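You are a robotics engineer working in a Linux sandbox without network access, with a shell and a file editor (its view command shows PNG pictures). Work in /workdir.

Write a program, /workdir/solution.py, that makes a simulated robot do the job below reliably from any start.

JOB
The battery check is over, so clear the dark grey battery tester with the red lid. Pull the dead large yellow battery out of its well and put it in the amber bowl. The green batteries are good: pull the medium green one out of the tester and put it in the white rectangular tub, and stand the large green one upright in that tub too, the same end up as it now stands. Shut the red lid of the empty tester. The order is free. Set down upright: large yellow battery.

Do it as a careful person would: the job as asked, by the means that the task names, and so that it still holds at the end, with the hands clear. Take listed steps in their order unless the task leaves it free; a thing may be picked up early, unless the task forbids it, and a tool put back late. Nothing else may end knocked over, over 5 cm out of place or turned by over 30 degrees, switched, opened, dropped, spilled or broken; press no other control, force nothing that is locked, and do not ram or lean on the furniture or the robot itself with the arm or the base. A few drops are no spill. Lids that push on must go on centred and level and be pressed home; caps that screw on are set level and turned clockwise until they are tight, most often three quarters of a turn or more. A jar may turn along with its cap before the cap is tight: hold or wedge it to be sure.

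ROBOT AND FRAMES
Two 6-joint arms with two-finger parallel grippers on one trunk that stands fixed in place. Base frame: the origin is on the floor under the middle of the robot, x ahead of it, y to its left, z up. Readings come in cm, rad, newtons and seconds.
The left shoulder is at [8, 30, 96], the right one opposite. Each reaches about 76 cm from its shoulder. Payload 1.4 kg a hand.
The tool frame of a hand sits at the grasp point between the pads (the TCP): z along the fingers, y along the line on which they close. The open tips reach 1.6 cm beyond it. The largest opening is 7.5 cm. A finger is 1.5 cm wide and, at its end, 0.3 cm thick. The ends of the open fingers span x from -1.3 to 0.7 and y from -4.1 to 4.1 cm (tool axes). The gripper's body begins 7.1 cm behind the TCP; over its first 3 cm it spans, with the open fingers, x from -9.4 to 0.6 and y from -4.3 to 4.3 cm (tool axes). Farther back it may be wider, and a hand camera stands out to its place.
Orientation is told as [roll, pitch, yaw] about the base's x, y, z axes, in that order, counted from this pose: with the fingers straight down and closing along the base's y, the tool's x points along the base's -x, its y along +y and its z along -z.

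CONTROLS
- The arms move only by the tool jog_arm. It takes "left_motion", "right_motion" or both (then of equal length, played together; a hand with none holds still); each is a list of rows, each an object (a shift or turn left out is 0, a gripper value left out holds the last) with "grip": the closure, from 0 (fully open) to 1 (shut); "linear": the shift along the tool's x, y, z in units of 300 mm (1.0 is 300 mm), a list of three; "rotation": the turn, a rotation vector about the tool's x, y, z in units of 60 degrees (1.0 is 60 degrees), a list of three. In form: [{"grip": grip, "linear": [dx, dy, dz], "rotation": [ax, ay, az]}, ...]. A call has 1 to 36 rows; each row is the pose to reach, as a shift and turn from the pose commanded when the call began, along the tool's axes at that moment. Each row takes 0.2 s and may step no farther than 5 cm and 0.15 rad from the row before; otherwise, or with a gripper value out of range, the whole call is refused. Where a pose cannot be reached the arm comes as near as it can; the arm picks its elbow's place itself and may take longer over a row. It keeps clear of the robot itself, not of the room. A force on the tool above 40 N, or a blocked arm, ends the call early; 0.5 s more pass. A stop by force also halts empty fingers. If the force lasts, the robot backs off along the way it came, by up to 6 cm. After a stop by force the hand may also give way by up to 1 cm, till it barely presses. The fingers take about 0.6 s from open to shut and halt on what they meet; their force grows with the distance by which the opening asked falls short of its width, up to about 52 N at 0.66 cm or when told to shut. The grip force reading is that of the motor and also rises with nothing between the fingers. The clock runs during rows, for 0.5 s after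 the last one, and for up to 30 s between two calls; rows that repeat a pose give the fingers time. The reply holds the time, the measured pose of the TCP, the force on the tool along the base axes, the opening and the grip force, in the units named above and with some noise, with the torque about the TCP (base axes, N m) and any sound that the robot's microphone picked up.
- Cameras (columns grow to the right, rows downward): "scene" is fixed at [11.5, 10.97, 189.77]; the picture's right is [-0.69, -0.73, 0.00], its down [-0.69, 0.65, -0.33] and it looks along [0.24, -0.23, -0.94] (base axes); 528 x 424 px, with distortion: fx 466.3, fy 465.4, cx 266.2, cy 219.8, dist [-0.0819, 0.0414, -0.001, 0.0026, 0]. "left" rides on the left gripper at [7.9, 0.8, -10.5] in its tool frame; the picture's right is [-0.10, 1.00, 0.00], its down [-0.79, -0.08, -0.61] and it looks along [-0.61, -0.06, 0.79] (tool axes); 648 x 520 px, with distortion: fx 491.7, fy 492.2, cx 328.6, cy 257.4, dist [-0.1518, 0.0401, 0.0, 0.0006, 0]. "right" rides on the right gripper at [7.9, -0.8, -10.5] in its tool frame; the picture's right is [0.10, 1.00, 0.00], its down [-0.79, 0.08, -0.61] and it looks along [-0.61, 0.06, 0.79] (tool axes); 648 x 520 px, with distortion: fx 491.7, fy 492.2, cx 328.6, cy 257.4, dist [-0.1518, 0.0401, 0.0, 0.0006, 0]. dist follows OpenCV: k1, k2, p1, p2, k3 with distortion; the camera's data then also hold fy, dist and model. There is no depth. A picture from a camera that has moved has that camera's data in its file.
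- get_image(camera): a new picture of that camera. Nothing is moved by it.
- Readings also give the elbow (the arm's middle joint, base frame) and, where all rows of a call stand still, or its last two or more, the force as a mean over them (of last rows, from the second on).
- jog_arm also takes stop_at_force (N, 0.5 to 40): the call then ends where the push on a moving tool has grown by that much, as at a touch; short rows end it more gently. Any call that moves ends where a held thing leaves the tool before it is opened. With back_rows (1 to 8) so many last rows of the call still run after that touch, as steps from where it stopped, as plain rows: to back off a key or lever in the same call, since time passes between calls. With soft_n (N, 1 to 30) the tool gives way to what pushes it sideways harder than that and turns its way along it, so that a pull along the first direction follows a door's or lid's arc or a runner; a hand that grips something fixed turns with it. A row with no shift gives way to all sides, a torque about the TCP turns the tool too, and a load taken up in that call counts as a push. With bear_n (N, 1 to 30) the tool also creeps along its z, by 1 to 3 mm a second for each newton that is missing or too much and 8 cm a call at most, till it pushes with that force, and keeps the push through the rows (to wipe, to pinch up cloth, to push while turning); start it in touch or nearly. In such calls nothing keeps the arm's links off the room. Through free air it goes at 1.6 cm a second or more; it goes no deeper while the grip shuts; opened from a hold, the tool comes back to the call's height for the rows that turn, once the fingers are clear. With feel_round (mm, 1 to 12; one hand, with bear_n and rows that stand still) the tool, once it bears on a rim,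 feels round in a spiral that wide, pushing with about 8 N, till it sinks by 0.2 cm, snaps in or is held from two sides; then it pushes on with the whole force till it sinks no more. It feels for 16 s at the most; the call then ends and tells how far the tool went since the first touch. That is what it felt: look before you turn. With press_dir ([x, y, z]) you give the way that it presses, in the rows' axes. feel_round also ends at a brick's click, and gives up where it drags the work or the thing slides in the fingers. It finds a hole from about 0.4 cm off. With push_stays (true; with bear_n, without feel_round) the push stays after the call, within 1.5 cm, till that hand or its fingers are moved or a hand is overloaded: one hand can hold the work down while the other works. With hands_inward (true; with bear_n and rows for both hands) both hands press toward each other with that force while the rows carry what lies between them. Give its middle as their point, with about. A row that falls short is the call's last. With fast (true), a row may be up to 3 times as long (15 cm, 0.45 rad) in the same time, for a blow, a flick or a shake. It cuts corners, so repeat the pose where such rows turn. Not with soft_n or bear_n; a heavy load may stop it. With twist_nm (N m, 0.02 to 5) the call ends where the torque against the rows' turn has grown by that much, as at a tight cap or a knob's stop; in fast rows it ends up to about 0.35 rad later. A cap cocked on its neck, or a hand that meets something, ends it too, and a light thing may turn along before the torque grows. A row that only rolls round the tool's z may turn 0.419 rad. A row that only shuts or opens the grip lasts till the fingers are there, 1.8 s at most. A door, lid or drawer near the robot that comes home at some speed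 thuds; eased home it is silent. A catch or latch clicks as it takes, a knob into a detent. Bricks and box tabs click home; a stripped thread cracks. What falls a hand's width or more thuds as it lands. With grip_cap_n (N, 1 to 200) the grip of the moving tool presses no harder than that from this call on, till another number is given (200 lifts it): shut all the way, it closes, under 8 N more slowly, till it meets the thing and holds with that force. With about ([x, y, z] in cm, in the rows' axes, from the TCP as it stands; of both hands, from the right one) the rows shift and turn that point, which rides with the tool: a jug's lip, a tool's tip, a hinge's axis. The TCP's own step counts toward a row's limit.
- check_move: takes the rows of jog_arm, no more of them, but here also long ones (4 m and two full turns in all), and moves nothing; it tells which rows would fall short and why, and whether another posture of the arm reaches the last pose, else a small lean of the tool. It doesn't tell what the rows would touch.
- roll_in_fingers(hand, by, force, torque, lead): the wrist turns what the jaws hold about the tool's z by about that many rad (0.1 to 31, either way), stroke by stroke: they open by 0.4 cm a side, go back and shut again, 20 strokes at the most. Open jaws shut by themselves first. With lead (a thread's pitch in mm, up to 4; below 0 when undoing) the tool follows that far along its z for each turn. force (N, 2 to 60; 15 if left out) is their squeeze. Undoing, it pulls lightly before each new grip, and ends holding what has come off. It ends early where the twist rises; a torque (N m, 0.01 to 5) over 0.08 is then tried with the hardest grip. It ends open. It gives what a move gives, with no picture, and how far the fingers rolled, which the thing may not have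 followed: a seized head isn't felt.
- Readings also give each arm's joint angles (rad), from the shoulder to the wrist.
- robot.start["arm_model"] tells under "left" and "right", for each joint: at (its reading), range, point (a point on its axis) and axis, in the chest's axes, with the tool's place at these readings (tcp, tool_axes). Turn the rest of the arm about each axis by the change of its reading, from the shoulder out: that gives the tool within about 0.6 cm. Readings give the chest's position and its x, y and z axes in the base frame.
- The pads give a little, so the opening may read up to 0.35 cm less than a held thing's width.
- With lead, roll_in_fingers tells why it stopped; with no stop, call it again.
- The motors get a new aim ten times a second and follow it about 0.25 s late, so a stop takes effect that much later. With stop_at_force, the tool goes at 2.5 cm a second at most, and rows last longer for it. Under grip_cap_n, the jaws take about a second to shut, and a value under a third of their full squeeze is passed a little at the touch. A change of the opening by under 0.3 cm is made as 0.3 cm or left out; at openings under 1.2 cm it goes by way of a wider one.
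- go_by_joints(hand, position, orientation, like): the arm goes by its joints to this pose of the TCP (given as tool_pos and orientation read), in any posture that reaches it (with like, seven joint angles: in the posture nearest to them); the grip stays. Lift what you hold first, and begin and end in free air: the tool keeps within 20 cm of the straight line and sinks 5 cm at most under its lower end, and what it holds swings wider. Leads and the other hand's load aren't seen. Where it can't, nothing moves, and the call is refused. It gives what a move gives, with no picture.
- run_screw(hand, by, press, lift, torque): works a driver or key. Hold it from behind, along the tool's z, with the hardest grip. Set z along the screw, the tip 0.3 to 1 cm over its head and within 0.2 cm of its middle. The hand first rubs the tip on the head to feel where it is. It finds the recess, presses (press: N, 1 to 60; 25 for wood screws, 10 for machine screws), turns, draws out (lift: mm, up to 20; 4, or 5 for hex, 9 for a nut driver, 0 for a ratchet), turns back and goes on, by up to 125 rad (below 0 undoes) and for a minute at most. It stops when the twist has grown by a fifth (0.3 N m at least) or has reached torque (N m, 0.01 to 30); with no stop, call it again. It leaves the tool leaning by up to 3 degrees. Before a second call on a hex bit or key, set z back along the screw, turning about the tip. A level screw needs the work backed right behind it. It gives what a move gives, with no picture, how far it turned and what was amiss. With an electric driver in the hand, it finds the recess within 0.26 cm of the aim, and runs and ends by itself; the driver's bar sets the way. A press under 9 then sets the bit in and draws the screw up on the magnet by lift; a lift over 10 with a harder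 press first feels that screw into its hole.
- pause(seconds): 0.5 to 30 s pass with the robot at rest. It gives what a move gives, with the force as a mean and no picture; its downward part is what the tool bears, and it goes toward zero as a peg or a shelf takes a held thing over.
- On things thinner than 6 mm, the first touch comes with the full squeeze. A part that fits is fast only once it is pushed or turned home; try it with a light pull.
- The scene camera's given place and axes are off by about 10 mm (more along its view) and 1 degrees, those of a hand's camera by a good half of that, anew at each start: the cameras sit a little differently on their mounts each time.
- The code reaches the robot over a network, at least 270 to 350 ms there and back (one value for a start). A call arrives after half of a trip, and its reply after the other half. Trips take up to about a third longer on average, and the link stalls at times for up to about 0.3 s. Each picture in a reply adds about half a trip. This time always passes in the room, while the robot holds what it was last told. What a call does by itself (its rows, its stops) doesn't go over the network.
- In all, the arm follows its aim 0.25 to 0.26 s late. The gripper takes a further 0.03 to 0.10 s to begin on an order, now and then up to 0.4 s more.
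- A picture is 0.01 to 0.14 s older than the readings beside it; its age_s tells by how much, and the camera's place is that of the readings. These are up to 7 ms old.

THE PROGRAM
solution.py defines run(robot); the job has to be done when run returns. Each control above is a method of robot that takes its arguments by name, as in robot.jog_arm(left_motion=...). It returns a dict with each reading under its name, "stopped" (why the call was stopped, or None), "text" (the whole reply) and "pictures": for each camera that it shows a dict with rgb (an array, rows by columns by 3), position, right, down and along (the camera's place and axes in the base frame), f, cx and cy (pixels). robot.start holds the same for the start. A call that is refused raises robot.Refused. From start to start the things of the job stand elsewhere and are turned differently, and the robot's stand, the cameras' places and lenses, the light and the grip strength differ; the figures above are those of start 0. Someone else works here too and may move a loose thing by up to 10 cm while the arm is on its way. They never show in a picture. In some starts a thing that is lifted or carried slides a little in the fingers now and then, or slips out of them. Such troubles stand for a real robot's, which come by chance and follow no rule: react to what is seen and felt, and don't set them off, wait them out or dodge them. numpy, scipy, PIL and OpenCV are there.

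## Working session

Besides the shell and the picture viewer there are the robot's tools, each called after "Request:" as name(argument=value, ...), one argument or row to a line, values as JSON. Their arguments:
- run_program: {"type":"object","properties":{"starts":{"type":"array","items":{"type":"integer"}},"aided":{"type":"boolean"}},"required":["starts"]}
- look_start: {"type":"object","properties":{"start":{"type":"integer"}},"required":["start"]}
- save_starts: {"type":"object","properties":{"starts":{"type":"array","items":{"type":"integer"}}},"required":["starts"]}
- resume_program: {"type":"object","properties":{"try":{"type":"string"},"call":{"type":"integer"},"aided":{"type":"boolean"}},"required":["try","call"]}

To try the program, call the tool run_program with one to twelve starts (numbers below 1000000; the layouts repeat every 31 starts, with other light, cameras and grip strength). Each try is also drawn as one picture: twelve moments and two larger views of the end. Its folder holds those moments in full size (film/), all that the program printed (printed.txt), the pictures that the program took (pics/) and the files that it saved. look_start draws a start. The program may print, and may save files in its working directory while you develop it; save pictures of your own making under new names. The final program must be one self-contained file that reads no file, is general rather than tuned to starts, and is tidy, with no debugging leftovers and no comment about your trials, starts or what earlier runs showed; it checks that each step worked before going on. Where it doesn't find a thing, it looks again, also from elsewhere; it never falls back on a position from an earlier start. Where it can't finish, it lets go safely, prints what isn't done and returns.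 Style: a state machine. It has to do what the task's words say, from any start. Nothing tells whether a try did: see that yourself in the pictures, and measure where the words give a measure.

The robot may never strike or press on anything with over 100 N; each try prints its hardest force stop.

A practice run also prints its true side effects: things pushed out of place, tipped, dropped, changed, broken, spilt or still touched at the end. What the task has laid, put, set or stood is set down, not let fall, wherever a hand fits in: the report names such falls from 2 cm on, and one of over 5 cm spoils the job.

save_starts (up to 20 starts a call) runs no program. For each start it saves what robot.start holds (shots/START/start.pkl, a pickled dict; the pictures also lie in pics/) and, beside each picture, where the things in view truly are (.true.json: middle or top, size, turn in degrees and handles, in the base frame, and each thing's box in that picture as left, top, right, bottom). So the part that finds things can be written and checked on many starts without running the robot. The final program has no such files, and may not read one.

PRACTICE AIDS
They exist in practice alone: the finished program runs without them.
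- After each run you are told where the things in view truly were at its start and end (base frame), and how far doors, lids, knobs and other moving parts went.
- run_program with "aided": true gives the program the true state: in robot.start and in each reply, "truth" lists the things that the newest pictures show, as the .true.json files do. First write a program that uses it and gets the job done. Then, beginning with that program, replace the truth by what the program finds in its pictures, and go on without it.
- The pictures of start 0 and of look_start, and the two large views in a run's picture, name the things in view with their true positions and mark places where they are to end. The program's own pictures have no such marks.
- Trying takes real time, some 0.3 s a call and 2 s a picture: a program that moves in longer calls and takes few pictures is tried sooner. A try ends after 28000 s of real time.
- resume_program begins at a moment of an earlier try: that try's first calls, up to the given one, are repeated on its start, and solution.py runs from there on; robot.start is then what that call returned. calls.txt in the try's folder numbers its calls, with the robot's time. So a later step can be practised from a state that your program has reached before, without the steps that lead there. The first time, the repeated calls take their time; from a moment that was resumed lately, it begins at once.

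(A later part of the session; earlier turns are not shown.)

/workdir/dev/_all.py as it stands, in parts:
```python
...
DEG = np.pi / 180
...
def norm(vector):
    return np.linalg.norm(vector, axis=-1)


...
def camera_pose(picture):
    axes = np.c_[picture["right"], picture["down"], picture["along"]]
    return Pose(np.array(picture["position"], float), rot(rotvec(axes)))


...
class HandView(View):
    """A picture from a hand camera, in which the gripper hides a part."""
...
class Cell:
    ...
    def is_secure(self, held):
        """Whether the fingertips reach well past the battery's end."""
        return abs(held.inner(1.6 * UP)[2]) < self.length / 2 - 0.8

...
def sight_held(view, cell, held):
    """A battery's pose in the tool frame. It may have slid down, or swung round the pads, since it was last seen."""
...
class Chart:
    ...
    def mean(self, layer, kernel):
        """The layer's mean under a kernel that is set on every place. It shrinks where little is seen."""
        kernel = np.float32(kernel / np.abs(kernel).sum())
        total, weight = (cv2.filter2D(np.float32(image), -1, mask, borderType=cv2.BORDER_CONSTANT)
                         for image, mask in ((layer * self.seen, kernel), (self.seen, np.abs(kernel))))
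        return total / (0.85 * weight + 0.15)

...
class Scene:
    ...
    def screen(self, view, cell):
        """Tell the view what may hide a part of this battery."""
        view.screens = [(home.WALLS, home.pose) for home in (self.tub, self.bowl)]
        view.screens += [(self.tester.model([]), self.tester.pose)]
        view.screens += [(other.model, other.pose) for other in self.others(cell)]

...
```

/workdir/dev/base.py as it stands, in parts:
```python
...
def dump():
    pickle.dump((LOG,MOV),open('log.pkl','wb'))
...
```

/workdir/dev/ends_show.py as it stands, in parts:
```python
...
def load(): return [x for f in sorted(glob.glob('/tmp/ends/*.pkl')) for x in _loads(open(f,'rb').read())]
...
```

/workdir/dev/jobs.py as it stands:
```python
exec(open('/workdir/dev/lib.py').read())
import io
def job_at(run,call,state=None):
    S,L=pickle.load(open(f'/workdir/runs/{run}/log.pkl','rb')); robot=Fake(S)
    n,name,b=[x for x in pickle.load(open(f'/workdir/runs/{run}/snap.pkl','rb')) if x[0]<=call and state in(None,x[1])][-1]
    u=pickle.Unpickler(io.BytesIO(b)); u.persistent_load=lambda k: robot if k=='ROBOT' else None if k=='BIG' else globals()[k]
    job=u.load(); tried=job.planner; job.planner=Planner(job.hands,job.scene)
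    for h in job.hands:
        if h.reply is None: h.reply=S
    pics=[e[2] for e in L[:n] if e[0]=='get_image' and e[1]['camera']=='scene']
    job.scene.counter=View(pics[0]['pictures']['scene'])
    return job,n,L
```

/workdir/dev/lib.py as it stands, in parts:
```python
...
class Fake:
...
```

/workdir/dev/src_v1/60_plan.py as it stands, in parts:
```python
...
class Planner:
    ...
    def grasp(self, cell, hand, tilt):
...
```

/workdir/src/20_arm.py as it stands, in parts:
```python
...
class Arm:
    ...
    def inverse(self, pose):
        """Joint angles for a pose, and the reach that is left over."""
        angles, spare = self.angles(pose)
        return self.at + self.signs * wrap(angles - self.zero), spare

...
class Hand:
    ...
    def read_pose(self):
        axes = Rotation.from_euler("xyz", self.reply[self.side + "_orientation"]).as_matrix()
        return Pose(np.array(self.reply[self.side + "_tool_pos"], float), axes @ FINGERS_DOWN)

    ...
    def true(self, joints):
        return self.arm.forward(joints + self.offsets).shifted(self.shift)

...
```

View /workdir/runs/079_start283/film.png

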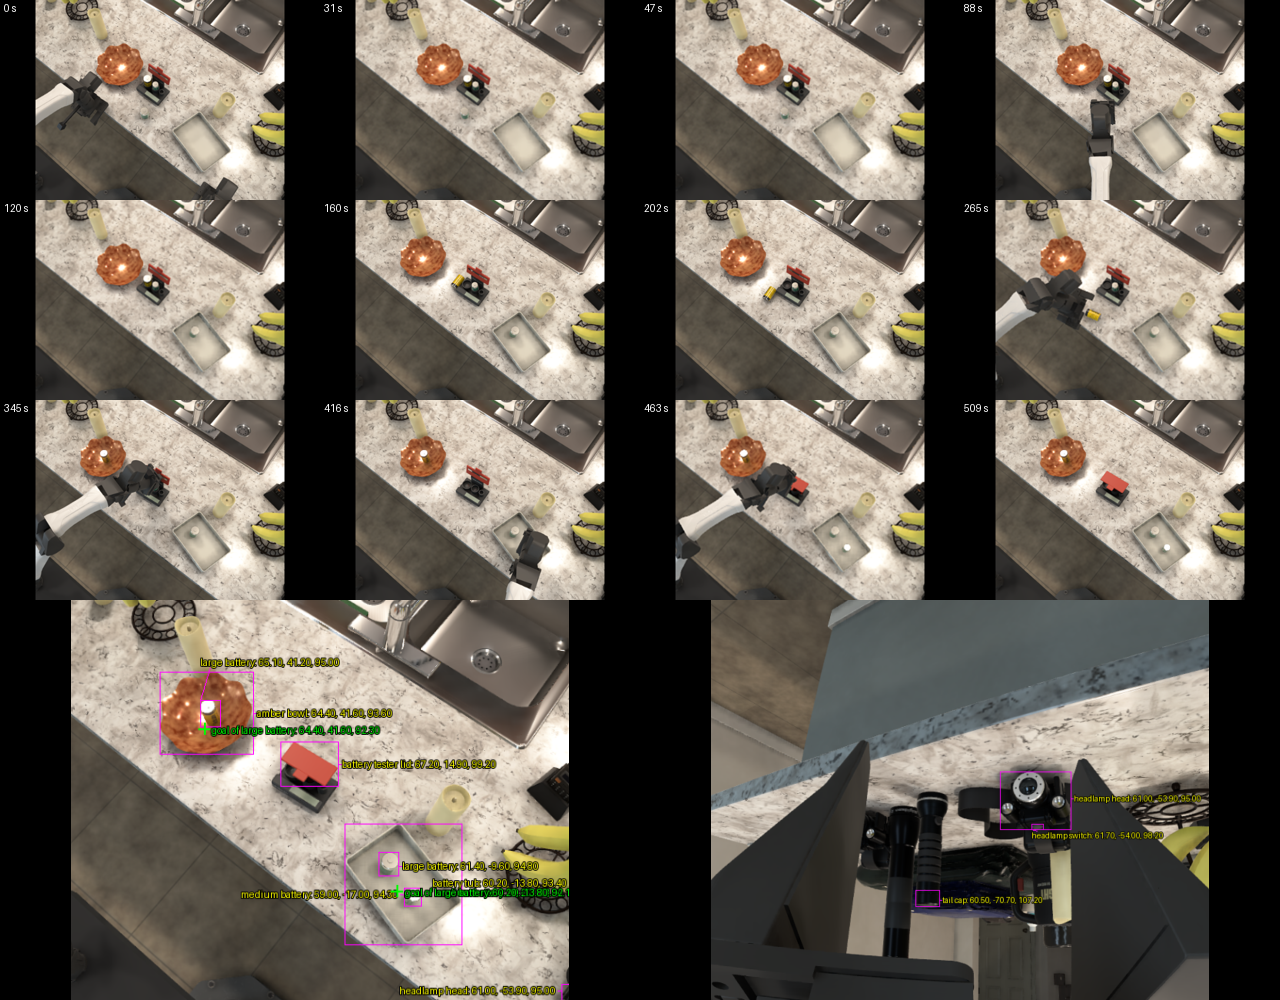

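```bash
cd /workdir && ls runs/079_start283/o073* runs/079_start283/o065* && python3 dev/ovs.py 2 079_start283:65,73 && sed -n 1,309p src/40_things.py
```

```text
runs/079_start283/o065_042.jpg
runs/079_start283/o073_043.jpg
# ---------------------------------------------------------------- the things of the job

class Cell:
    """A battery. Its pose is that of its middle, with z toward the banded end."""

    def __init__(self, name, colour, radius, length, label, well, home, upright):
        self.name, self.colour, self.radius, self.length = name, colour, radius, length
        self.label, self.well, self.home, self.upright = label, well, home, upright
        self.in_well, self.set_down, self.times_taken = well is not None, False, 0
        self.sure_of_ends = np.inf if self.in_well else 0
        self.pose = self.last_place = None
        self.model = Model(self.parts(np.zeros(3), "bare"))
        self.rims = np.array([radius * heading(angle) + share * length * UP
                              for angle in np.arange(8) * 45 * DEG for share in (-0.5, 0, 0.5)])
        self.core = np.linspace(-UP, UP, 5) * (length / 2 - radius)

    def lose(self, place):
        self.in_well, self.pose, self.last_place, self.sure_of_ends = False, None, place, 0

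    def weigh_ends(self, evidence):
        """Add up what the pictures say about which end is which, and turn the pose round if they are against it."""
        if self.sure_of_ends < 2 or evidence < 0:
            self.sure_of_ends += evidence
        if self.sure_of_ends < 0:
            self.pose, self.sure_of_ends = end_for_end(self, self.pose), -self.sure_of_ends

    def span(self, kind):
        """How far apart the fingers stay in this kind of grasp."""
        return self.length if kind == "ends" else 2 * self.radius

    def is_secure(self, held):
        """Whether the fingertips reach well past the battery's end."""
        return abs(held.inner(1.6 * UP)[2]) < self.length / 2 - 0.8

    def release_opening(self, held):
        return FULL_OPENING if abs(held.R[1, 2]) > 0.7 else 2 * self.radius + 1.8

    def released(self, pose):
        """Where the battery comes to rest when it is let go: one that leans a little rocks onto its end."""
        axis = pose.R[:, 2]
        if abs(axis[2]) < 0.8:
            return pose.turned(between(axis, axis * [1, 1, 0]), pose.p)
        end = np.sign(axis[2]) * axis
        return Pose(pose.p + self.length / 2 * (UP - end), np.eye(3) if axis[2] > 0 else FINGERS_DOWN)

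    def height(self, pose):
        """How high the middle is over the floor when the battery rests like this."""
        return self.length / 2 * abs(pose.R[2, 2]) + self.radius * norm(pose.R[:2, 2])

    def parts(self, middle, ends):
        """The label, the band above it and the metal foot."""
        foot, top = middle[2] - self.length / 2, middle[2] + self.length / 2
        return [Cylinder(self.colour, self.radius, foot + 0.04, foot + self.label, middle[:2]),
                Cylinder(ends, self.radius, foot + self.label, top - 0.15, middle[:2]),
                Cylinder(ends, self.radius - 0.03, foot, foot + 0.04, middle[:2])]


class Tester:
    """The battery tester. Its frame lies on the counter under the lid's hinge, x pointing behind it."""

    NAME, LEAST_SCORE = "tester", 0.5
    HINGE = np.array([0, 0, 7.7])
    MIDDLE = np.array([-3, 0, 5.0])
    LID_OPEN, LID_AJAR = 100 * DEG, 4 * DEG
    BODY = [Box("dark", [-7.89, -5.97, 0], [0.38, 5.97, 1.07]),
            Box("dark", [-7.89, -5.97, 1], [-5.93, 5.97, 2.52]),
            Box("dark", [-0.4, -2.93, 1], [0.4, 2.93, 7.2]),
            Box("pale", [-7.6, -5.21, 2.52], [-5.83, 1.55, 2.54]),
            Cylinder("dark", 2.13, 1, 2.79, (-3, 3.4)),
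            Cylinder("dark", 1.68, 1, 3.93, (-3, -0.8)),
            Cylinder("dark", 1.08, 1, 3.8, (-3, -4.09))]

    def __init__(self):
        self.pose, self.lid = None, self.LID_OPEN

    def lid_parts(self, angle):
        pose = Pose(self.HINGE, rot([0, angle, 0]))
        return [Box("red", [-4.56, -5.51, -0.11], [0.29, 5.51, 0.15], pose),
                Box("red", [-6.17, -1.44, -0.11], [-4.46, 1.44, 0.15], pose)]

    def on_lid(self, angle, far):
        """The point of the lid's middle line that far from the hinge, in the tester's frame."""
        return self.HINGE + far * np.array([-np.cos(angle), 0, np.sin(angle)])

    def model(self, cells, lid=None):
        held = [part for cell in cells if cell.in_well for part in cell.parts(cell.well, "plain")]
        return Model(self.BODY + self.lid_parts(self.lid if lid is None else lid) + held)

    def blocks(self):
        """Back, front, half width and height of the base, the wells and the lid."""
        tab = self.on_lid(self.lid, 6.2)
        return [(0.4, -7.9, 6, 2.5), (0.4, -5.1, 5.5, 3.9), (max(0.4, tab[0]), min(-0.4, tab[0]), 5.5, tab[2] + 0.2)]

    def depth(self, points):
        """How far inside the base the points lie, seen from above."""
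        return ([4.15, 6] - np.abs(self.pose.inner(points)[..., :2] + [3.75, 0])).min(-1)


class Tub:
    """The white rectangular tub, with its long side along x."""

    NAME, LEAST_SCORE = "tub", 0.47
    HALF = np.array([10.0, 7.0])
    HEIGHT, FLOOR, WALL = 4.0, 0.4, 0.8
    WALLS = Model([Box("plain", [-10, -7, 0], [10, -6.7, 4]), Box("plain", [-10, 6.7, 0], [10, 7, 4]),
                   Box("plain", [-10, -7, 0], [-9.7, 7, 4]), Box("plain", [9.7, -7, 0], [10, 7, 4])])

    def __init__(self):
        self.pose = None

    def spots(self):
        return self.pose.outer([[x, y, self.FLOOR] for x in (-5.5, -4, -2, 0, 2, 4, 5.5) for y in (-2.5, 0, 2.5)])

    def depth(self, points):
        """How far inside the rim the points lie, seen from above."""
        return (self.HALF - np.abs(self.pose.inner(points)[..., :2])).min(-1)


class Bowl:
    """The shallow amber bowl."""

    NAME, LEAST_SCORE = "bowl", 0.55
    RADIUS, HEIGHT, FLOOR, WALL = 9.8, 4.5, 0.7, 2.5
    WALLS = Model([Box("plain", [4.7, -2.5, -3.2], [9.8, 2.5, -2.9], Pose(0 * UP, rot(yaw * UP) @ rot([0, -0.66, 0])))
                   for yaw in np.arange(12) * 30 * DEG])

    def __init__(self):
        self.pose = None
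        self.rims = np.array([9.2 * heading(angle) + 4 * UP for angle in np.arange(16) * 22.5 * DEG])

    def spots(self):
        ring = [2 * heading(angle) for angle in np.arange(8) * 45 * DEG]
        return self.pose.outer([0 * UP] + ring) + self.FLOOR * UP

    def depth(self, points):
        """How far inside the rim the points lie, seen from above."""
        return self.RADIUS - norm(self.pose.inner(points)[..., :2])


def job_cells():
    return [Cell("large green battery", "green", 1.62, 6.1, 4.8, None, "tub", True),
            Cell("large yellow battery", "yellow", 1.62, 6.1, 4.85, np.array([-3, 3.4, 4.25]), "bowl", True),
            Cell("medium green battery", "green", 1.27, 5.0, 3.9, np.array([-3, -0.8, 4.8]), "tub", False)]


def sight_tester(view, model, guess, span):
    """Fit the tester in a hand's picture, searching span pixels round the guess."""
    shift, _ = slide(view, model, guess, span, 4)
    turn = view.camera.R @ (np.array([-shift[1], shift[0], 0]) / view.focal[0])
    guess = guess.turned(turn, view.camera.p)
    return fit([(view, model)], guess, guess.outer(Tester.MIDDLE), spread_of([1.5] * 3, [0.08] * 3))


def lid_angle(view, tester, pose):
    """The angle at which the lid's outline meets most red edges."""
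    def match(angle):
        _, pixels, normals, ranks = trace(view, tester.model([], angle), pose)
        red = (ranks == 0) & view.shows(pixels)
        inner, outer = (sample(view.maps["red"], pixels[red] + side * normals[red]) for side in (-2.5, 2.5))
        return (inner - outer).sum() / (red.sum() + 20)

    return max(np.arange(0, 101) * DEG, key=match)


def sight_cell(view, cell, guess, shifts, turns, axes=np.eye(3)):
    """Fit a battery in a hand's picture near a guess; shifts and turns (in these axes) tell how near.

    The label has to show its colour, unless a known battery is seen end on, where glare washes it out.
    """
    ray = guess.p - view.camera.p
    pixels_per_cm = view.focal[0] / norm(ray)
    labels, spread = view.label_view(cell.colour, norm(ray)), spread_of(shifts, turns, axes)
    starts = []
    for scale in (0.86, 0.93, 1, 1.07, 1.15):
        start = guess.shifted((scale - 1) * ray)
        shift, contrast = slide(labels, cell.model, start, 1.5 * pixels_per_cm, max(2, int(pixels_per_cm / 12)))
        starts.append((contrast, start.shifted(view.camera.R[:, :2] @ shift * scale / pixels_per_cm)))
    reaches = np.maximum(3, np.round(pixels_per_cm * np.array([0.4, 0.3, 0.2, 0.14, 0.1])))
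    fits = [fit([(labels, cell.model)], guess, guess.p, spread, reaches, start)
            for _, start in sorted(starts, key=lambda pair: pair[0])[-3:]]
    pose, found = max(fits, key=lambda pair: pair[1] - 0.02 * norm((pair[0].p - guess.p) @ axes / shifts) ** 2)
    end_on = cell.pose is not None and abs(unit(ray) @ pose.R[:, 2]) > 0.85
    return pose, found * (end_on or label_share(view, cell.model, pose, 0) > 0.2)


def sight_held(view, cell, held):
    """A battery's pose in the tool frame. It may have slid down, or swung round the pads, since it was last seen."""
    guesses = [held.shifted(-far * view.tool.R[2]) for far in (0, 1.4, 2.8)]
    guesses += [held.turned([0, swing * DEG, 0], 0 * UP) for swing in (-20, 20, -40, 40)]
    best, least = held, 0.45
    for guess in guesses:
        pose, found = sight_cell(view, cell, view.tool @ guess, [0.7, 0.2, 0.7], [0.04, 0.15, 0.04], view.tool.R)
        best, least = view.tool.inverse() @ pose if found > least else best, max(least, found, 0.55)
        if found > 0.65:
            break
    return best


def stands(pose):
    return pose.R[2, 2] > 0.975


def on_end(pose):
    return abs(pose.R[2, 2]) > 0.975


def lies(pose):
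    return abs(pose.R[2, 2]) < 0.25


def has_moved(pose, before, far, angle):
    return norm(pose.p - before.p) > far or pose.R[:, 2] @ before.R[:, 2] < np.cos(angle)


def sight_resting(view, cell, guess, doubt):
    """Fit a battery that stands, lies or leans within doubt cm of a guess."""
    turns = [0.02, 0.02, 0] if on_end(guess) else [0.06, 0.06, 0.25] if lies(guess) else [0.2, 0.2, 0.2]
    pose, found = sight_cell(view, cell, guess, [doubt, doubt, 0.35 if lies(guess) else 0.6], turns)
    if on_end(pose):
        pose = Pose(pose.p, np.eye(3) if stands(pose) else FINGERS_DOWN)
    return pose, found


def end_for_end(cell, pose):
    """The pose that leaves the label where it is and has the band at its other end."""
    return pose.turned(np.pi * pose.R[:, 0], pose.outer([0, 0, (cell.label - cell.length) / 2]))


def plus_mark(view, cell, pose):
    """How clearly the ring beyond the label bears a mark in the label's colour, from 0 to 1."""
    facing = bearing(pose.inner(view.camera.p))
    heights = cell.label - cell.length / 2 + np.linspace(0.35, 0.85, 6)
    points = pose.outer([cell.radius * heading(facing + turn) + height * UP
                         for height, turn in product(heights, np.linspace(-76, 76, 39) * DEG)])
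    r, g, b = (sample(layer, view.project(points)) for layer in np.moveaxis(view.image, 2, 0))
    tints, seen = (g - (r if cell.colour == "green" else b)) / (g + 12), view.sees(points)
    marks = [ring[shown] - np.percentile(ring[shown], 70)
             for ring, shown in zip(tints.reshape(6, -1), seen.reshape(6, -1)) if shown.sum() > 6]
    return ramp(np.percentile(np.concatenate(marks), 98.5), 0.07, 0.2) if marks else 0.0


def bare_edges(view, cell, pose):
    """The share of the outline of a battery's band and foot that lies on sharp edges, however faint."""
    points, pixels, normals, ranks = trace(view, cell.model, pose)
    bare = (ranks == Model.BARE) & view.sees(pose.outer(points))
    pixels, normals = pixels[bare, None], normals[bare, None]
    reach = 4.5 + 0.13 * view.focal[0] / norm(pose.p - view.camera.p)
    across = pixels + np.arange(-reach, reach + 0.1, 0.5)[:, None] * normals
    profile = np.mean([sample(view.maps["pale"], across + along * normals @ [[0, 1], [-1, 0]])
                       for along in np.linspace(-3, 3, 5)], 0)
    slope = profile[:, 6:] - profile[:, :-6]
    sharp = np.abs(slope[:, 6:-6] - (slope[:, :-12] + slope[:, 12:]) / 2).max(1)
    return (ramp(sharp, 0.015, 0.05).sum() + 0.8 * 4) / (len(sharp) + 4)


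def end_evidence(view, cell, pose):
    """How much a picture says that a battery has its band where the pose has it, and not at the other end."""
    this, other = (bare_edges(view, cell, way) + 0.5 * plus_mark(view, cell, way)
                   for way in (pose, end_for_end(cell, pose)))
    return this - other


def spot_cell(view, cell, pixel, floor):
    """Fits of a battery to a patch of its colour, the best first. Standing is likeliest, then lying, then leaning."""
    distance = norm(view.on_plane(pixel, floor + cell.radius) - view.camera.p)
    labels, pixels_per_cm = view.label_view(cell.colour, distance), view.focal[0] / distance

    def guess(tilt, yaw):
        pose = Pose(0 * UP, rot(yaw * DEG * UP) @ rot([0, tilt * DEG, 0]))
        to_middle = (cell.length - cell.label) / 2 * pose.R[:, 2]
        label = view.on_plane(pixel, floor + cell.height(pose) - to_middle[2])
        pose = pose.shifted(label + to_middle)
        shift, contrast = slide(labels, cell.model, pose, 2 * pixels_per_cm, max(2, int(pixels_per_cm / 7)))
        shifted = view.on_plane(pixel + shift, label[2])
        return contrast, pose if shifted is None else pose.shifted(shifted - label)

    groups = [[guess(0, 0), guess(180, 0)], [guess(90, yaw) for yaw in range(0, 360, 20)],
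              [guess(tilt, yaw) for tilt in (30, 55, 125) for yaw in range(0, 360, 30)]]
    sights = [sight_resting(view, cell, pose, 3) for group in groups
              for _, pose in sorted(group, key=lambda pair: pair[0])[-4:]]
    return sorted(sights, key=lambda pair: -pair[1] - 0.16 * on_end(pair[0]) - 0.1 * lies(pair[0]))


def label_share(view, model, pose, if_unseen):
    """How much of a label, the model's first part, shows its colour where the picture should show it."""
    part, eye = model.parts[0], pose.inner(view.camera.p)
    across = np.linspace(-0.8, 0.8, 7) * part.radius
    points = np.stack(np.meshgrid(across, across, np.linspace(*part.ends, 12)[1:-1]), -1).reshape(-1, 3)
    points = points[norm(points[:, :2]) < 0.85 * part.radius] + part.centre
    pixels = view.project(pose.outer(points))
    seen = view.sees(pose.outer(points)) & (model.cast(eye, points)[1] == 0)
    return np.mean(sample(view.maps[part.colour], pixels[seen]) > 0.35) if seen.sum() > 10 else if_unseen


def blobs(view, colour, size, known):
    """Middle pixel and area of each patch of a colour, the largest first.

    Gaps and patches under size pixels across are ignored, and the known things are left out.
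    """
    mask = ((view.maps[colour] > 0.4) & ~view.hidden).astype(np.uint8)
    for thing in known:
        corners = view.project(thing.pose.outer(1.15 * thing.rims)).astype(np.int32)
        cv2.fillConvexPoly(mask, cv2.convexHull(corners), 0)
    mask = cv2.morphologyEx(mask, cv2.MORPH_CLOSE, np.ones((size | 1, size | 1), np.uint8))
    _, _, stats, middles = cv2.connectedComponentsWithStats(mask)
    areas = stats[1:, cv2.CC_STAT_AREA]
    return [(middles[1 + i], areas[i]) for i in np.argsort(-areas) if areas[i] >= size ** 2]
```

View /workdir/v/a.png

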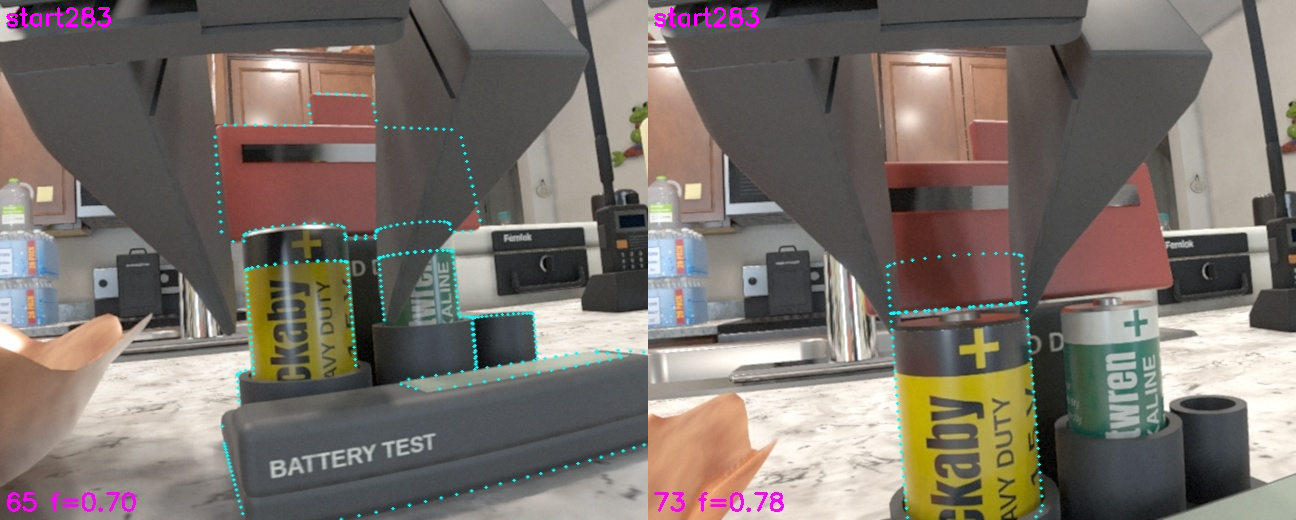

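```bash
cd /workdir && cat src/30_vision.py
```

```text
# ---------------------------------------------------------------- pictures

LABEL_TINTS = {"green": (-2.2, 2.2, 0.0), "yellow": (-1.2, 2.7, -1.5)}


def camera_pose(picture):
    axes = np.c_[picture["right"], picture["down"], picture["along"]]
    return Pose(np.array(picture["position"], float), rot(rotvec(axes)))


def ramp(value, low, high):
    return np.clip((value - low) / (high - low), 0, 1)


def sample(image, pixels):
    return map_coordinates(image, [pixels[..., 1], pixels[..., 0]], order=1, mode="nearest")


class View:
    """A picture with its camera's pose and a map for each colour that is looked for."""

    def __init__(self, picture, camera=None, blur=0.6):
        self.picture, self.camera = picture, camera or camera_pose(picture)
        self.focal = np.array([picture["f"], picture.get("fy", picture["f"])])
        self.centre = np.array([picture["cx"], picture["cy"]])
        self.dist = np.array(picture.get("dist", np.zeros(5)), float)
        self.image = image = cv2.GaussianBlur(picture["rgb"].astype(np.float32), (0, 0), blur)
        self.hidden, self.screens = np.zeros(image.shape[:2], bool), []
        r, g, b = np.moveaxis(image / (image.max(2, keepdims=True) + 12), 2, 0)
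        light, cast = np.log(image.mean(2) + 8) / 1.2, max(np.median(g - r), -0.06)
        self.maps = {
            "red": ramp(r - g - 0.6 * np.abs(g - b), 0.1, 0.36),
            "orange": ramp(r - b, 0.3, 0.5) * ramp(r - g, 0.1, 0.2) * ramp(g - b, 0.03, 0.1),
            "yellow": ramp(np.minimum(r, g) - b - 0.8 * np.maximum(np.abs(r - g) - 0.2, 0), 0.15, 0.5),
            "green": ramp(g - r - cast - 1.5 * np.maximum(b - g, 0), 0.08, 0.3),
            "pale": light,
            "dark": -light,
            "bare": light,
        }

    def label_view(self, colour, distance):
        """This view with a map for labels that far away, in which their print is filled in."""
        size = 2 * int(0.4 * self.focal[0] / distance) + 1
        disc = cv2.getStructuringElement(cv2.MORPH_ELLIPSE, (size, size))
        tint = self.image @ np.float32(LABEL_TINTS[colour]) / (cv2.GaussianBlur(self.image.max(2), (0, 0), 10) + 12)
        view = copy(self)
        view.maps = {**self.maps, colour: 0.55 * np.tanh(cv2.morphologyEx(tint, cv2.MORPH_CLOSE, disc) / 0.45)}
        return view

    def project(self, points):
        local = self.camera.inner(points)
        depth = np.maximum(local[..., 2], 0.1)
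        x, y = local[..., 0] / depth, local[..., 1] / depth
        k1, k2, p1, p2, k3 = self.dist
        r2 = np.minimum(x * x + y * y, 1.5)
        gain = 1 + r2 * (k1 + r2 * (k2 + r2 * k3))
        return self.centre + self.focal * np.stack([x * (gain + 2 * p1 * y) + p2 * (r2 + 2 * x * x),
                                                    y * (gain + 2 * p2 * x) + p1 * (r2 + 2 * y * y)], -1)

    def on_plane(self, pixel, height):
        """The point at that height which the pixel shows, or None if it looks over the plane."""
        flat = ((np.array(pixel, float) - self.centre) / self.focal).reshape(1, 1, 2)
        ray = self.camera.R @ np.r_[cv2.undistortPoints(flat, np.eye(3), self.dist).ravel(), 1]
        length = (height - self.camera.p[2]) / (ray[2] or 1e-9)
        return self.camera.p + length * ray if 0 < length < 200 else None

    def shows(self, pixels):
        size = np.array(self.hidden.shape[::-1])
        column, row = np.moveaxis(np.clip(pixels, 0, size - 1).astype(int), -1, 0)
        return ((pixels > 2) & (pixels < size - 3)).all(-1) & ~self.hidden[row, column]

    def screened(self, points):
        """Which of these points lie behind one of the things listed as screens."""
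        behind = np.zeros(len(points), bool)
        for model, pose in self.screens:
            eye = pose.inner(self.camera.p)
            for part in model.parts:
                length = part.hit(eye, pose.inner(points) - eye)
                behind |= (length > 0) & (length < 1)
        return behind

    def sees(self, points):
        return self.shows(self.project(points)) & ~self.screened(points)


class HandView(View):
    """A picture from a hand camera, in which the gripper hides a part."""

    def __init__(self, picture, hand, joints):
        super().__init__(picture, blur=0.9)
        self.hand, self.joints, self.width = hand, joints, hand.width
        self.place()

    def place(self):
        """Set the camera's pose and the gripper's mask from the hand's present calibration."""
        self.tool = self.hand.true(self.joints)
        self.camera = self.tool @ self.hand.mount
        mask = np.zeros(self.hidden.shape, np.uint8)
        for corners in Fingers(self.width).faces():
            rim = np.vstack([np.linspace(a, b, 6) for a, b in zip(corners, np.roll(corners, -1, 0))])
            cv2.fillPoly(mask, [self.project(self.tool.outer(rim)).astype(np.int32)], 1)
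        self.hidden = cv2.dilate(mask, np.ones((7, 7), np.uint8)) > 0


# ---------------------------------------------------------------- shapes

class Box:
    def __init__(self, colour, low, high, pose=ORIGIN):
        self.colour, self.ends, self.pose = colour, np.array([low, high], float), pose

    def hit(self, eye, rays):
        rays = rays @ self.pose.R
        along = (self.ends - self.pose.inner(eye))[:, None] / np.where(np.abs(rays) < 1e-9, 1e-9, rays)
        enter, leave = along.min(0).max(1), along.max(0).min(1)
        return np.where(enter <= leave, enter, np.inf)

    def edges(self, eye):
        points, ways = [], []
        for axis, way in enumerate(np.eye(3)):
            low, high = self.ends[:, axis]
            steps = np.linspace(low, high, max(2, int((high - low) / 0.4) + 1))[1:-1]
            for picks in ((0, 0), (0, 1), (1, 0), (1, 1)):
                corner = self.ends[np.roll((0,) + picks, axis), range(3)] * (1 - way)
                points.append(corner + steps[:, None] * way)
                ways.append(np.tile(way, (len(steps), 1)))
        return self.pose.outer(np.vstack(points)), np.vstack(ways) @ self.pose.R.T


class Cylinder:
    def __init__(self, colour, radius, low, high, centre=(0, 0)):
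        self.colour, self.radius, self.ends, self.centre = colour, radius, (low, high), np.r_[centre, 0.0]

    def hit(self, eye, rays):
        eye = eye - self.centre
        a, b = (rays[:, :2] ** 2).sum(1) + 1e-12, rays[:, :2] @ eye[:2]
        square = b * b - a * (eye[:2] @ eye[:2] - self.radius ** 2)
        half = np.sqrt(np.maximum(square, 0))
        caps = (np.array(self.ends) - eye[2])[:, None] / np.where(np.abs(rays[:, 2]) < 1e-9, 1e-9, rays[:, 2])
        enter, leave = np.maximum((-b - half) / a, caps.min(0)), np.minimum((half - b) / a, caps.max(0))
        return np.where((square > 0) & (enter <= leave), enter, np.inf)

    def edges(self, eye):
        eye = eye - self.centre
        graze = np.arccos(min(1, self.radius / (norm(eye[:2]) + 1e-9)))
        heights = np.linspace(*self.ends, max(4, int((self.ends[1] - self.ends[0]) / 0.2) + 2))[1:-1]
        angles = bearing(eye) + np.linspace(0, 2 * np.pi, 32, endpoint=False)
        ring = np.c_[np.cos(angles), np.sin(angles), 0 * angles]
        points = [self.radius * heading(bearing(eye) + turn) + heights[:, None] * UP for turn in (-graze, graze)]
        points += [self.radius * ring + end * UP for end in self.ends]
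        ways = [np.tile(UP, (2 * len(heights), 1))] + [np.cross(UP, ring)] * 2
        return np.vstack(points) + self.centre, np.vstack(ways)


class Model:
    """Coloured solids. Where two colours meet in a view, the first of them in COLOURS marks the edge.

    A bare part may be lighter or darker than what lies behind it; a plain one only hides things.
    """

    COLOURS = ("red", "yellow", "green", "pale", "dark", "bare", "plain")
    DARK, BARE, PLAIN = 4, 5, 6

    def __init__(self, parts):
        self.parts = parts
        self.ranks = np.array([self.COLOURS.index(part.colour) for part in parts])

    def cast(self, eye, points):
        """Colour rank and index of the part that each line of sight meets first; past the last if none."""
        lengths = np.array([part.hit(eye, points - eye) for part in self.parts])
        first, met = lengths.argmin(0), np.isfinite(lengths.min(0))
        return np.where(met, self.ranks[first], len(self.COLOURS)), np.where(met, first, len(self.parts))

    def outline(self, eye):
        """Points on the edges seen from eye, the way out of their colour, and that colour's rank."""
        edges = [part.edges(eye) for part in self.parts]
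        points = np.vstack([edge[0] for edge in edges])
        owner = np.repeat(range(len(edges)), [len(edge[0]) for edge in edges])
        normals = unit(np.cross(np.vstack([edge[1] for edge in edges]), points - eye))
        (a, part_a), (b, part_b) = self.cast(eye, points + 0.01 * normals), self.cast(eye, points - 0.01 * normals)
        first, second = np.minimum(a, b), np.maximum(a, b)
        keep = (a != b) & ((part_a == owner) | (part_b == owner)) & (first < self.PLAIN)
        keep &= (first != self.DARK) | (second != self.PLAIN)
        return points[keep], (normals * np.where(a < b, -1, 1)[:, None])[keep], first[keep]


class Fingers:
    """The outline of the two fingers as the hand's own camera sees it, in the tool frame."""

    CORNERS = np.array([[-5.26, 0, -5.0], [-0.66, 0, 1.57], [0.63, 0, 1.6], [0.63, 0.27, 1.6],
                        [0.66, 0.74, -1.11], [0.68, 2.55, -5.5], [0.68, 2.6, -7.5], [0.68, 0, -7.5]])
    POINTS_PER_EDGE = (16, 3, 2, 8, 10)

    def __init__(self, width):
        self.sides = [(self.CORNERS + [0, width / 2, 0]) * [1, side, 1] for side in (-1, 1)]

    def faces(self):
        palm = np.array([[0.6, -6, -5.9], [0.6, 6, -5.9], [0.6, 6, -10], [0.6, -6, -10]])
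        return self.sides + [corners[[0, 1, 2, 7]] for corners in self.sides] + [palm]

    def outline(self, eye):
        points, normals = [], []
        for side, corners in zip((-1, 1), self.sides):
            for a, b, count in zip(corners, corners[1:], self.POINTS_PER_EDGE):
                points.append(np.linspace(a, b, 2 * count + 1)[1::2])
                normals.append(side * unit(np.cross(b - a, points[-1] - eye)))
        points = np.vstack(points)
        return points, np.vstack(normals), np.full(len(points), Model.DARK)


# ---------------------------------------------------------------- fitting shapes to pictures

def trace(view, model, pose):
    """The model's outline in the picture: its points, their pixels, outward normals and colour ranks."""
    points, normals, ranks = model.outline(pose.inner(view.camera.p))
    pixels = view.project(pose.outer(points))
    return points, pixels, unit(view.project(pose.outer(points + 0.05 * normals)) - pixels), ranks


def find_edges(view, model, pose, reach):
    """Look across the outline for the edges. Gives points, edge pixels, normals and edge strengths."""
    points, pixels, normals, ranks = trace(view, model, pose)
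    seen = view.sees(pose.outer(points))
    points, pixels, normals, ranks = points[seen], pixels[seen], normals[seen], ranks[seen]
    steps = np.arange(-reach - 1, reach + 1.01, 0.5)
    profile = np.zeros((len(points), len(steps)))
    for rank in set(ranks):
        own = ranks == rank
        profile[own] = sample(view.maps[Model.COLOURS[rank]], pixels[own, None] + steps[:, None] * normals[own, None])
    fall, steps = profile[:, :-4] - profile[:, 4:], steps[2:-2]
    fall[ranks == Model.BARE] = 2 * np.abs(fall[ranks == Model.BARE])
    best = np.clip((fall * np.exp(-0.5 * (steps / reach) ** 2)).argmax(1), 1, len(steps) - 2)
    before, peak, after = (fall[range(len(best)), best + k] for k in (-1, 0, 1))
    offset = steps[best] + 0.25 * np.clip((before - after) / np.minimum(before - 2 * peak + after, -1e-9), -2, 2)
    strength = ramp(peak, 0.06, 0.25) * np.where(ranks > 2, 0.6, 1)
    return points, pixels + offset[:, None] * normals, normals, strength


def fit(sights, pose, pivot, spread, reaches=(16, 12, 8, 5, 4, 3), start=None):
    """Move a pose until the models lie on their edges in the (view, model) sights.

    The rows of spread are the likely shifts and turns (about pivot). The search begins at
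    the place of start, if given. Gives the pose and the share of the outline that was found.
    """
    def moved(amounts):
        twist = amounts @ spread
        return pose.turned(twist[3:], pivot).shifted(twist[:3])

    def gaps(amounts):
        now = moved(amounts)
        return np.concatenate([((view.project(now.outer(points)) - pixels) * normals).sum(1)
                               for (view, _), (points, pixels, normals, _) in zip(sights, edges)])

    amounts, free = np.linalg.pinv(spread[:, :3].T) @ ((start or pose).p - pose.p), np.eye(len(spread))
    for reach in reaches:
        edges = [find_edges(view, model, moved(amounts), reach) for view, model in sights]
        strength = np.concatenate([edge[3] for edge in edges])
        if len(strength) < 20:
            return pose, 0.0
        for _ in range(3):
            gap = gaps(amounts)
            slope = np.array([gaps(amounts + 1e-3 * step) - gap for step in free]) / 1e-3
            weighted = slope * strength ** 2 / ((reach / 4) ** 2 + gap ** 2)
            amounts = amounts - np.linalg.solve(weighted @ slope.T + free, weighted @ gap + amounts)
    return moved(amounts), np.mean((np.abs(gaps(amounts)) < reaches[-1] / 2) & (strength > 0.15))


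def spread_of(shifts, turns, axes=np.eye(3)):
    return np.diag(np.r_[shifts, turns]) @ np.kron(np.eye(2), axes.T)


def slide(view, model, pose, span, cell):
    """The pixel shift, within span, at which the model's outline meets most contrast, and that contrast."""
    points, pixels, normals, ranks = trace(view, model, pose)
    ranks = np.where(view.screened(pose.outer(points)), -1, ranks)
    count = int(span / cell)
    score = np.zeros((2 * count + 1,) * 2)
    for rank in set(ranks) - {-1}:
        image = cv2.GaussianBlur(view.maps[Model.COLOURS[rank]], (0, 0), 0.7 * cell)[::cell, ::cell]
        free = ~view.hidden[::cell, ::cell]
        image, free = (np.pad(layer, 2 * count + 3) for layer in (image * (0.4 if rank > 2 else 1), free))
        for pixel, normal in zip(pixels[ranks == rank] / cell + count + 3, normals[ranks == rank]):
            ends = np.round([pixel - 1.5 * normal, pixel + 1.5 * normal]).astype(int)
            if ends.min() >= 0 and (ends.max(0) + 2 * count < image.shape[::-1]).all():
                inner, outer = (np.s_[row:row + 2 * count + 1, column:column + 2 * count + 1] for column, row in ends)
                contrast = (image[inner] - image[outer]) * (free[inner] & free[outer])
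                score += np.abs(contrast) if rank == Model.BARE else contrast
    row, column = np.unravel_index(score.argmax(), score.shape)
    return (np.array([column, row]) - count) * cell, score.max() / max(len(pixels), 1)


def fit_mount(hand, views):
    """Measure where the hand's camera sits from the outline of the fingers in its pictures."""
    grid = np.stack(np.meshgrid(*[np.arange(-2, 2.01, 0.2)] * 3), -1).reshape(-1, 3)
    score, sights = -0.4 * norm(grid) ** 2, []
    for view in views:
        view, fingers = View(view.picture, hand.told_mount, blur=1.0), Fingers(view.width)
        points, _, normals, _ = trace(view, fingers, ORIGIN)
        pixels = view.project(points + grid[:, None])
        contrast = sample(view.maps["dark"], pixels - 5 * normals) - sample(view.maps["dark"], pixels + 5 * normals)
        score += np.clip(contrast, -0.2, 0.5).sum(1)
        sights.append((view, fingers))
    start = ORIGIN.shifted(grid[score.argmax()])
    tool, found = fit(sights, start, hand.told_mount.p, spread_of([0.6] * 3, [0.012] * 3), (14, 10, 6, 4, 3))
    return tool.inverse() @ hand.told_mount, found
```

```bash
cd /workdir && ls dev/*.py dev/*.pkl 2>/dev/null; ls runs | cut -c1-3 | sort -u | tr '\n' ' '; df -h /workdir | tail -1; python3 - <<'E'
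import pickle
S,L=pickle.load(open('/workdir/runs/079_start283/log.pkl','rb'))
print(L[72][0],L[72][1]); 
for t in L[72][2]['truth']: 
    if 'batter' in t['name']: print(t)
E
cat dev/t15.py 2>/dev/null | head -40
```

```text
dev/G.pkl
dev/_all.py
dev/a10.py
dev/a7.py
dev/a8.py
dev/a9.py
dev/base.py
dev/blind.py
dev/cases.py
dev/casts.pkl
dev/crop.py
dev/data.py
dev/dragtest.py
dev/drop.py
dev/e1.py
dev/e10.py
dev/e11.py
dev/e12.py
dev/e2.py
dev/e3.py
dev/e4.py
dev/e5.py
dev/e6.py
dev/e7.py
dev/e8.py
dev/e9.py
dev/ed.py
dev/edge.py
dev/ends_build.py
dev/ends_eval.py
dev/ends_show.py
dev/fallback1.py
dev/final_candidate_1.py
dev/final_candidate_2.py
dev/fing.py
dev/heldstat.py
dev/heldtest.py
dev/jobs.py
dev/kin.py
dev/lib.py
dev/lidx.py
dev/looktest.py
dev/mount.pkl
dev/ov.py
dev/ovs.py
dev/p1.py
dev/p2.py
dev/p3.py
dev/p4.py
dev/pics.py
dev/pv.py
dev/reach.py
dev/replay.py
dev/res.py
dev/s1.py
dev/s2.py
dev/s3.py
dev/snaps.py
dev/spy.py
dev/stress.py
dev/stub.py
dev/t1.py
dev/t10.py
dev/t11.py
dev/t12.py
dev/t13.py
dev/t14.py
dev/t15.py
dev/t16.py
dev/t17.py
dev/t2.py
dev/t3.py
dev/t4.py
dev/t5.py
dev/t6.py
dev/t7.py
dev/t8.py
dev/t9.py
dev/tmodel.py
002 003 004 005 006 007 008 009 010 011 012 013 014 015 016 017 018 019 020 021 022 023 024 025 026 027 028 029 030 031 032 033 034 035 036 037 038 039 040 041 042 043 044 045 046 047 048 049 050 051 052 053 054 055 056 057 062 063 064 065 066 067 068 069 070 071 072 073 074 075 076 077 078 079 /dev/vda        252G   18G   64G  22% /
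get_image {'camera': 'left'}
{'name': 'large battery', 'centre': [66.6, 18.4, 95.7], 'size': [3.3, 3.2, 6.1], 'yaw': -90.0, 'tilt': 0, 'foot_top_z': [92.6, 98.7]}
{'name': 'medium battery', 'centre': [66.7, 14.3, 96.2], 'size': [2.6, 2.5, 5.0], 'yaw': -88.0, 'tilt': 0, 'foot_top_z': [93.7, 98.7]}
{'name': 'battery tub', 'centre': [60.2, -13.8, 93.4], 'size': [20.0, 14.0, 4.0], 'yaw': 73.0, 'tilt': 0, 'foot_top_z': [91.4, 95.4]}
{'name': 'large battery', 'centre': [61.4, -9.6, 94.8], 'size': [3.3, 3.2, 6.1], 'yaw': 12.0, 'tilt': 0, 'foot_top_z': [91.8, 97.9]}
{'name': 'battery tester lid', 'centre': [70.1, 15.2, 101.3], 'handles': [[70.7, 15.2, 104.6]], 'moves': 'turns', 'axis': [-0.04, 1.0, 0.0], 'pivot': [69.7, 15.1, 99.1], 'now': 100.0, 'shut_open': [0.0, 100.0]}
{'name': 'battery tester', 'centre': [65.9, 15.0, 95.0], 'size': [12.0, 8.4, 7.2], 'yaw': -88.0, 'tilt': 0, 'foot_top_z': [91.4, 98.6]}
exec(open('/workdir/dev/jobs.py').read())
import sys
from multiprocessing import Pool
def one(run):
    out=[]
    snaps=pickle.load(open(f'/workdir/runs/{run}/snap.pkl','rb'))
    for k,(n,name,_) in enumerate(snaps):
        if name!='lift': continue
        job,n,L=job_at(run,n,'lift'); end=snaps[k+1][0]
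        pics=[i for i in range(n,end) if L[i][0]=='get_image']
        if not pics: continue
        i=pics[0]; h=job.hand; h.reply=L[i-1][2]; pic=L[i][2]['pictures'][h.side]; c=job.cell
        joints=h.arm.inverse(camera_pose(pic)@h.told_mount.inverse())[0]
        v=HandView(pic,h,joints); a=sight_held(v,c,job.held); job.scene.screen(v,c); b=sight_held(v,c,job.held)
        T=[t for t in L[i][2].get('truth') or [] if 'batter' in t['name'] and t['name'].endswith('y')]
        t=min(T,key=lambda t:norm(np.array(t['centre'])-(v.tool@b).p),default=None)
        tz=t['centre'][2] if t else np.nan
        out.append((run,i+1,c.name[:12],c.in_well,round((v.tool@a).p[2]-tz,2),round((v.tool@b).p[2]-tz,2),round(norm(a.p-b.p),2),c.is_secure(a),c.is_secure(b)))
    return out
if __name__=='__main__':
    runs=sorted(d.split('/')[-1] for r in sys.argv[1:] for d in glob.glob(f'/workdir/runs/{r}_start*'))
    R=sum(Pool(2).map(one,runs),[])
    print(len(R),'median',np.nanmedian([r[4] for r in R]),np.nanmedian([r[5] for r in R]))
    for r in R:
        if r[6]>0.15 or abs(r[5])>0.8: print(*r)
```

```bash
cd /workdir && cat > dev/held_build.py <<'E'
exec(open('/workdir/dev/jobs.py').read())
from multiprocessing import Pool
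def one(run):
    out=[]
    try:
        snaps=pickle.load(open(f'/workdir/runs/{run}/snap.pkl','rb'))
        S,L=pickle.load(open(f'/workdir/runs/{run}/log.pkl','rb'))
    except Exception: return out
    if not any(e[2].get('truth') for e in L): return out
    robot=Fake(S)
    for k,(n,name,b) in enumerate(snaps[:-1]):
        if name not in('lift','carry'): continue
        try:
            u=pickle.Unpickler(io.BytesIO(b)); u.persistent_load=lambda k: robot if k=='ROBOT' else None if k=='BIG' else globals()[k]
            job=u.load()
        except Exception as e:
            print(run,'unloadable',repr(e)[:60]); return out
        end=snaps[k+1][0]; h=job.hand
        pics=[i for i in range(n,end) if L[i][0]=='get_image' and L[i][1]['camera']==h.side]
        if not pics or job.held is None: continue
        i=pics[0]; j=max(q for q in range(i) if L[q][0]=='jog_arm')
        pic=L[i][2]['pictures'][h.side]; c=job.cell
        joints=h.arm.inverse(camera_pose(pic)@h.told_mount.inverse())[0]
        tool=h.true(joints)
        T=[t for t in L[i][2].get('truth') or [] if 'batter' in t['name'] and t['name'].endswith('y') and t['name'].split()[0]==c.name.split()[0]]
        t=min(T,key=lambda t:norm(np.array(t['centre'])-tool.p),default=None)
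        if t is None or norm(np.array(t['centre'])-tool.p)>7: continue
        class V: pass
        v=V(); job.scene.screen(v,c)
        h.reply={h.side+'_width':L[j][2][h.side+'_width']}; h.robot=None
        out.append(dict(run=run,n=i+1,state=name,pic=pic,hand=h,joints=joints,cell=c,held=job.held,screens=v.screens,truth=t,kind=job.grasp.kind,width=h.width))
    for d in out:
        b=io.BytesIO(); p=pickle.Pickler(b); p.persistent_id=lambda o: o.__name__ if isinstance(o,type) and globals().get(o.__name__) is o and o.__name__!='Rotation' else None
        p.dump(d); open(f"/workdir/dev/held/{run}_{d['n']:03d}.pkl",'wb').write(b.getvalue())
    return [run]*len(out)
if __name__=='__main__':
    os.makedirs('/workdir/dev/held',exist_ok=True)
    runs=sorted(d.split('/')[-1] for d in glob.glob('/workdir/runs/0*_start*') if d.split('/')[-1]>=sys.argv[1])
    R=sum(Pool(2).map(one,runs,1),[]); print(len(R),len(set(R)))
E
time python3 dev/held_build.py 040 2>&1 | tail -30; du -sh dev/held
```

```text
575 75
562M	dev/held
real	0m4.102s
user	0m2.721s
sys	0m3.678s
```

```bash
cd /workdir && cat > dev/held_eval.py <<'E'
exec(open('/workdir/dev/jobs.py').read())
from multiprocessing import Pool
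def load(f):
    u=pickle.Unpickler(open(f,'rb')); u.persistent_load=lambda k: globals()[k]; d=u.load()
    v=HandView(d['pic'],d['hand'],d['joints']); v.screens=d['screens']; return d,v
def one(f):
    d,v=load(f); t0=time.process_time(); held=sight_held(v,d['cell'],d['held']); P=v.tool@held; t=d['truth']
    tilt=np.arccos(np.clip(P.R[2,2],-1,1))/DEG
    return dict(f=os.path.basename(f)[:-4],state=d['state'],kind=d['kind'],name=d['cell'].name[:-8],dz=P.p[2]-t['centre'][2],dt=tilt-t['tilt'],tilt=t['tilt'],moved=norm(held.p-d['held'].p),secure=d['cell'].is_secure(held),w=d['width']-2*d['cell'].radius,cpu=time.process_time()-t0,held=(held.p,held.R))
if __name__=='__main__':
    F=sorted(glob.glob('/workdir/dev/held/*.pkl'))
    R=Pool(2).map(one,F,8); pickle.dump(R,open(sys.argv[1],'wb'))
    dz=np.array([r['dz'] for r in R]); print(len(R),'dz pct',np.percentile(dz,[0,1,5,25,50,75,95,99,100]),'cpu',np.mean([r['cpu'] for r in R]))
    for r in R:
        if abs(r['dz'])>0.65 or abs(r['dt'])>9: print(r['f'],r['state'],r['kind'],r['name'],f"dz {r['dz']:.2f} dt {r['dt']:.0f} tilt {r['tilt']} moved {r['moved']:.2f} secure {r['secure']} w {r['w']:.2f}")
E
time OMP_NUM_THREADS=1 python3 dev/held_eval.py dev/held0.res
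```

```text
575 dz pct [-1.43 -1.03 -0.36 -0.06  0.09  0.24  0.5   0.74  3.16] cpu 0.23479605852521765
040_start0_037 lift side large green dz -1.20 dt -27 tilt 88 moved 1.21 secure True w -0.01
042_start9_168 lift ends large yellow dz -0.68 dt 1 tilt 90 moved 0.15 secure True w 2.80
042_start9_195 lift neck large yellow dz -1.27 dt 3 tilt 89 moved 0.64 secure True w -0.04
066_start142_217 lift side medium green dz -0.55 dt -17 tilt 89 moved 0.63 secure True w -0.10
066_start142_220 carry side medium green dz -0.25 dt -16 tilt 93 moved 0.55 secure True w -0.10
069_start128_072 lift neck large yellow dz -0.79 dt -0 tilt 89 moved 0.21 secure True w -0.02
070_start98_043 carry ends medium green dz -0.73 dt 1 tilt 89 moved 0.33 secure True w 2.43
073_start186_122 lift side medium green dz 0.86 dt 44 tilt 90 moved 1.15 secure True w -0.11
073_start195_031 lift top large green dz 0.69 dt -0 tilt 1 moved 0.18 secure True w -0.05
073_start204_057 lift side large green dz 0.41 dt -37 tilt 90 moved 1.38 secure True w -0.02
073_start204_063 carry side large green dz -0.53 dt -27 tilt 122 moved 1.41 secure True w -0.02
074_start218_073 lift side large green dz 3.16 dt -1 tilt 90 moved 0.00 secure True w 0.05
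074_start224_134 carry top large yellow dz 0.75 dt 0 tilt 4 moved 0.33 secure True w -0.04
074_start228_099 carry top large yellow dz 0.71 dt -1 tilt 1 moved 0.07 secure True w -0.07
074_start234_098 carry top large yellow dz 0.75 dt 2 tilt 1 moved 0.11 secure True w -0.05
074_start239_175 carry top medium green dz -0.65 dt -6 tilt 12 moved 0.02 secure True w -0.10
075_start217_102 carry top large yellow dz 0.77 dt -0 tilt 4 moved 0.39 secure True w -0.02
075_start227_070 lift top large yellow dz 0.28 dt 12 tilt 0 moved 0.88 secure True w -0.07
075_start231_145 carry top large yellow dz 0.74 dt 1 tilt 0 moved 0.04 secure True w -0.01
075_start238_092 lift neck large green dz 0.65 dt 1 tilt 89 moved 0.19 secure True w -0.04
077_start260_164 lift side large yellow dz -0.97 dt -18 tilt 89 moved 0.76 secure True w -0.03
077_start260_168 carry side large yellow dz -1.28 dt -18 tilt 105 moved 1.03 secure True w -0.03
077_start260_302 carry side medium green dz -0.67 dt -4 tilt 89 moved 0.00 secure True w -0.13
077_start263_068 carry side large green dz -0.73 dt 2 tilt 93 moved 0.46 secure True w -0.02
077_start263_183 lift side large yellow dz -1.28 dt -16 tilt 89 moved 1.04 secure True w -0.04
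077_start263_187 carry side large yellow dz -1.43 dt -18 tilt 95 moved 0.13 secure True w -0.04
079_start283_073 lift top large yellow dz 1.48 dt 1 tilt 0 moved 1.15 secure True w -0.12
079_start283_119 lift side large yellow dz -1.39 dt -32 tilt 89 moved 1.50 secure True w 0.00
real	1m18.574s
user	2m30.978s
sys	0m2.288s
```

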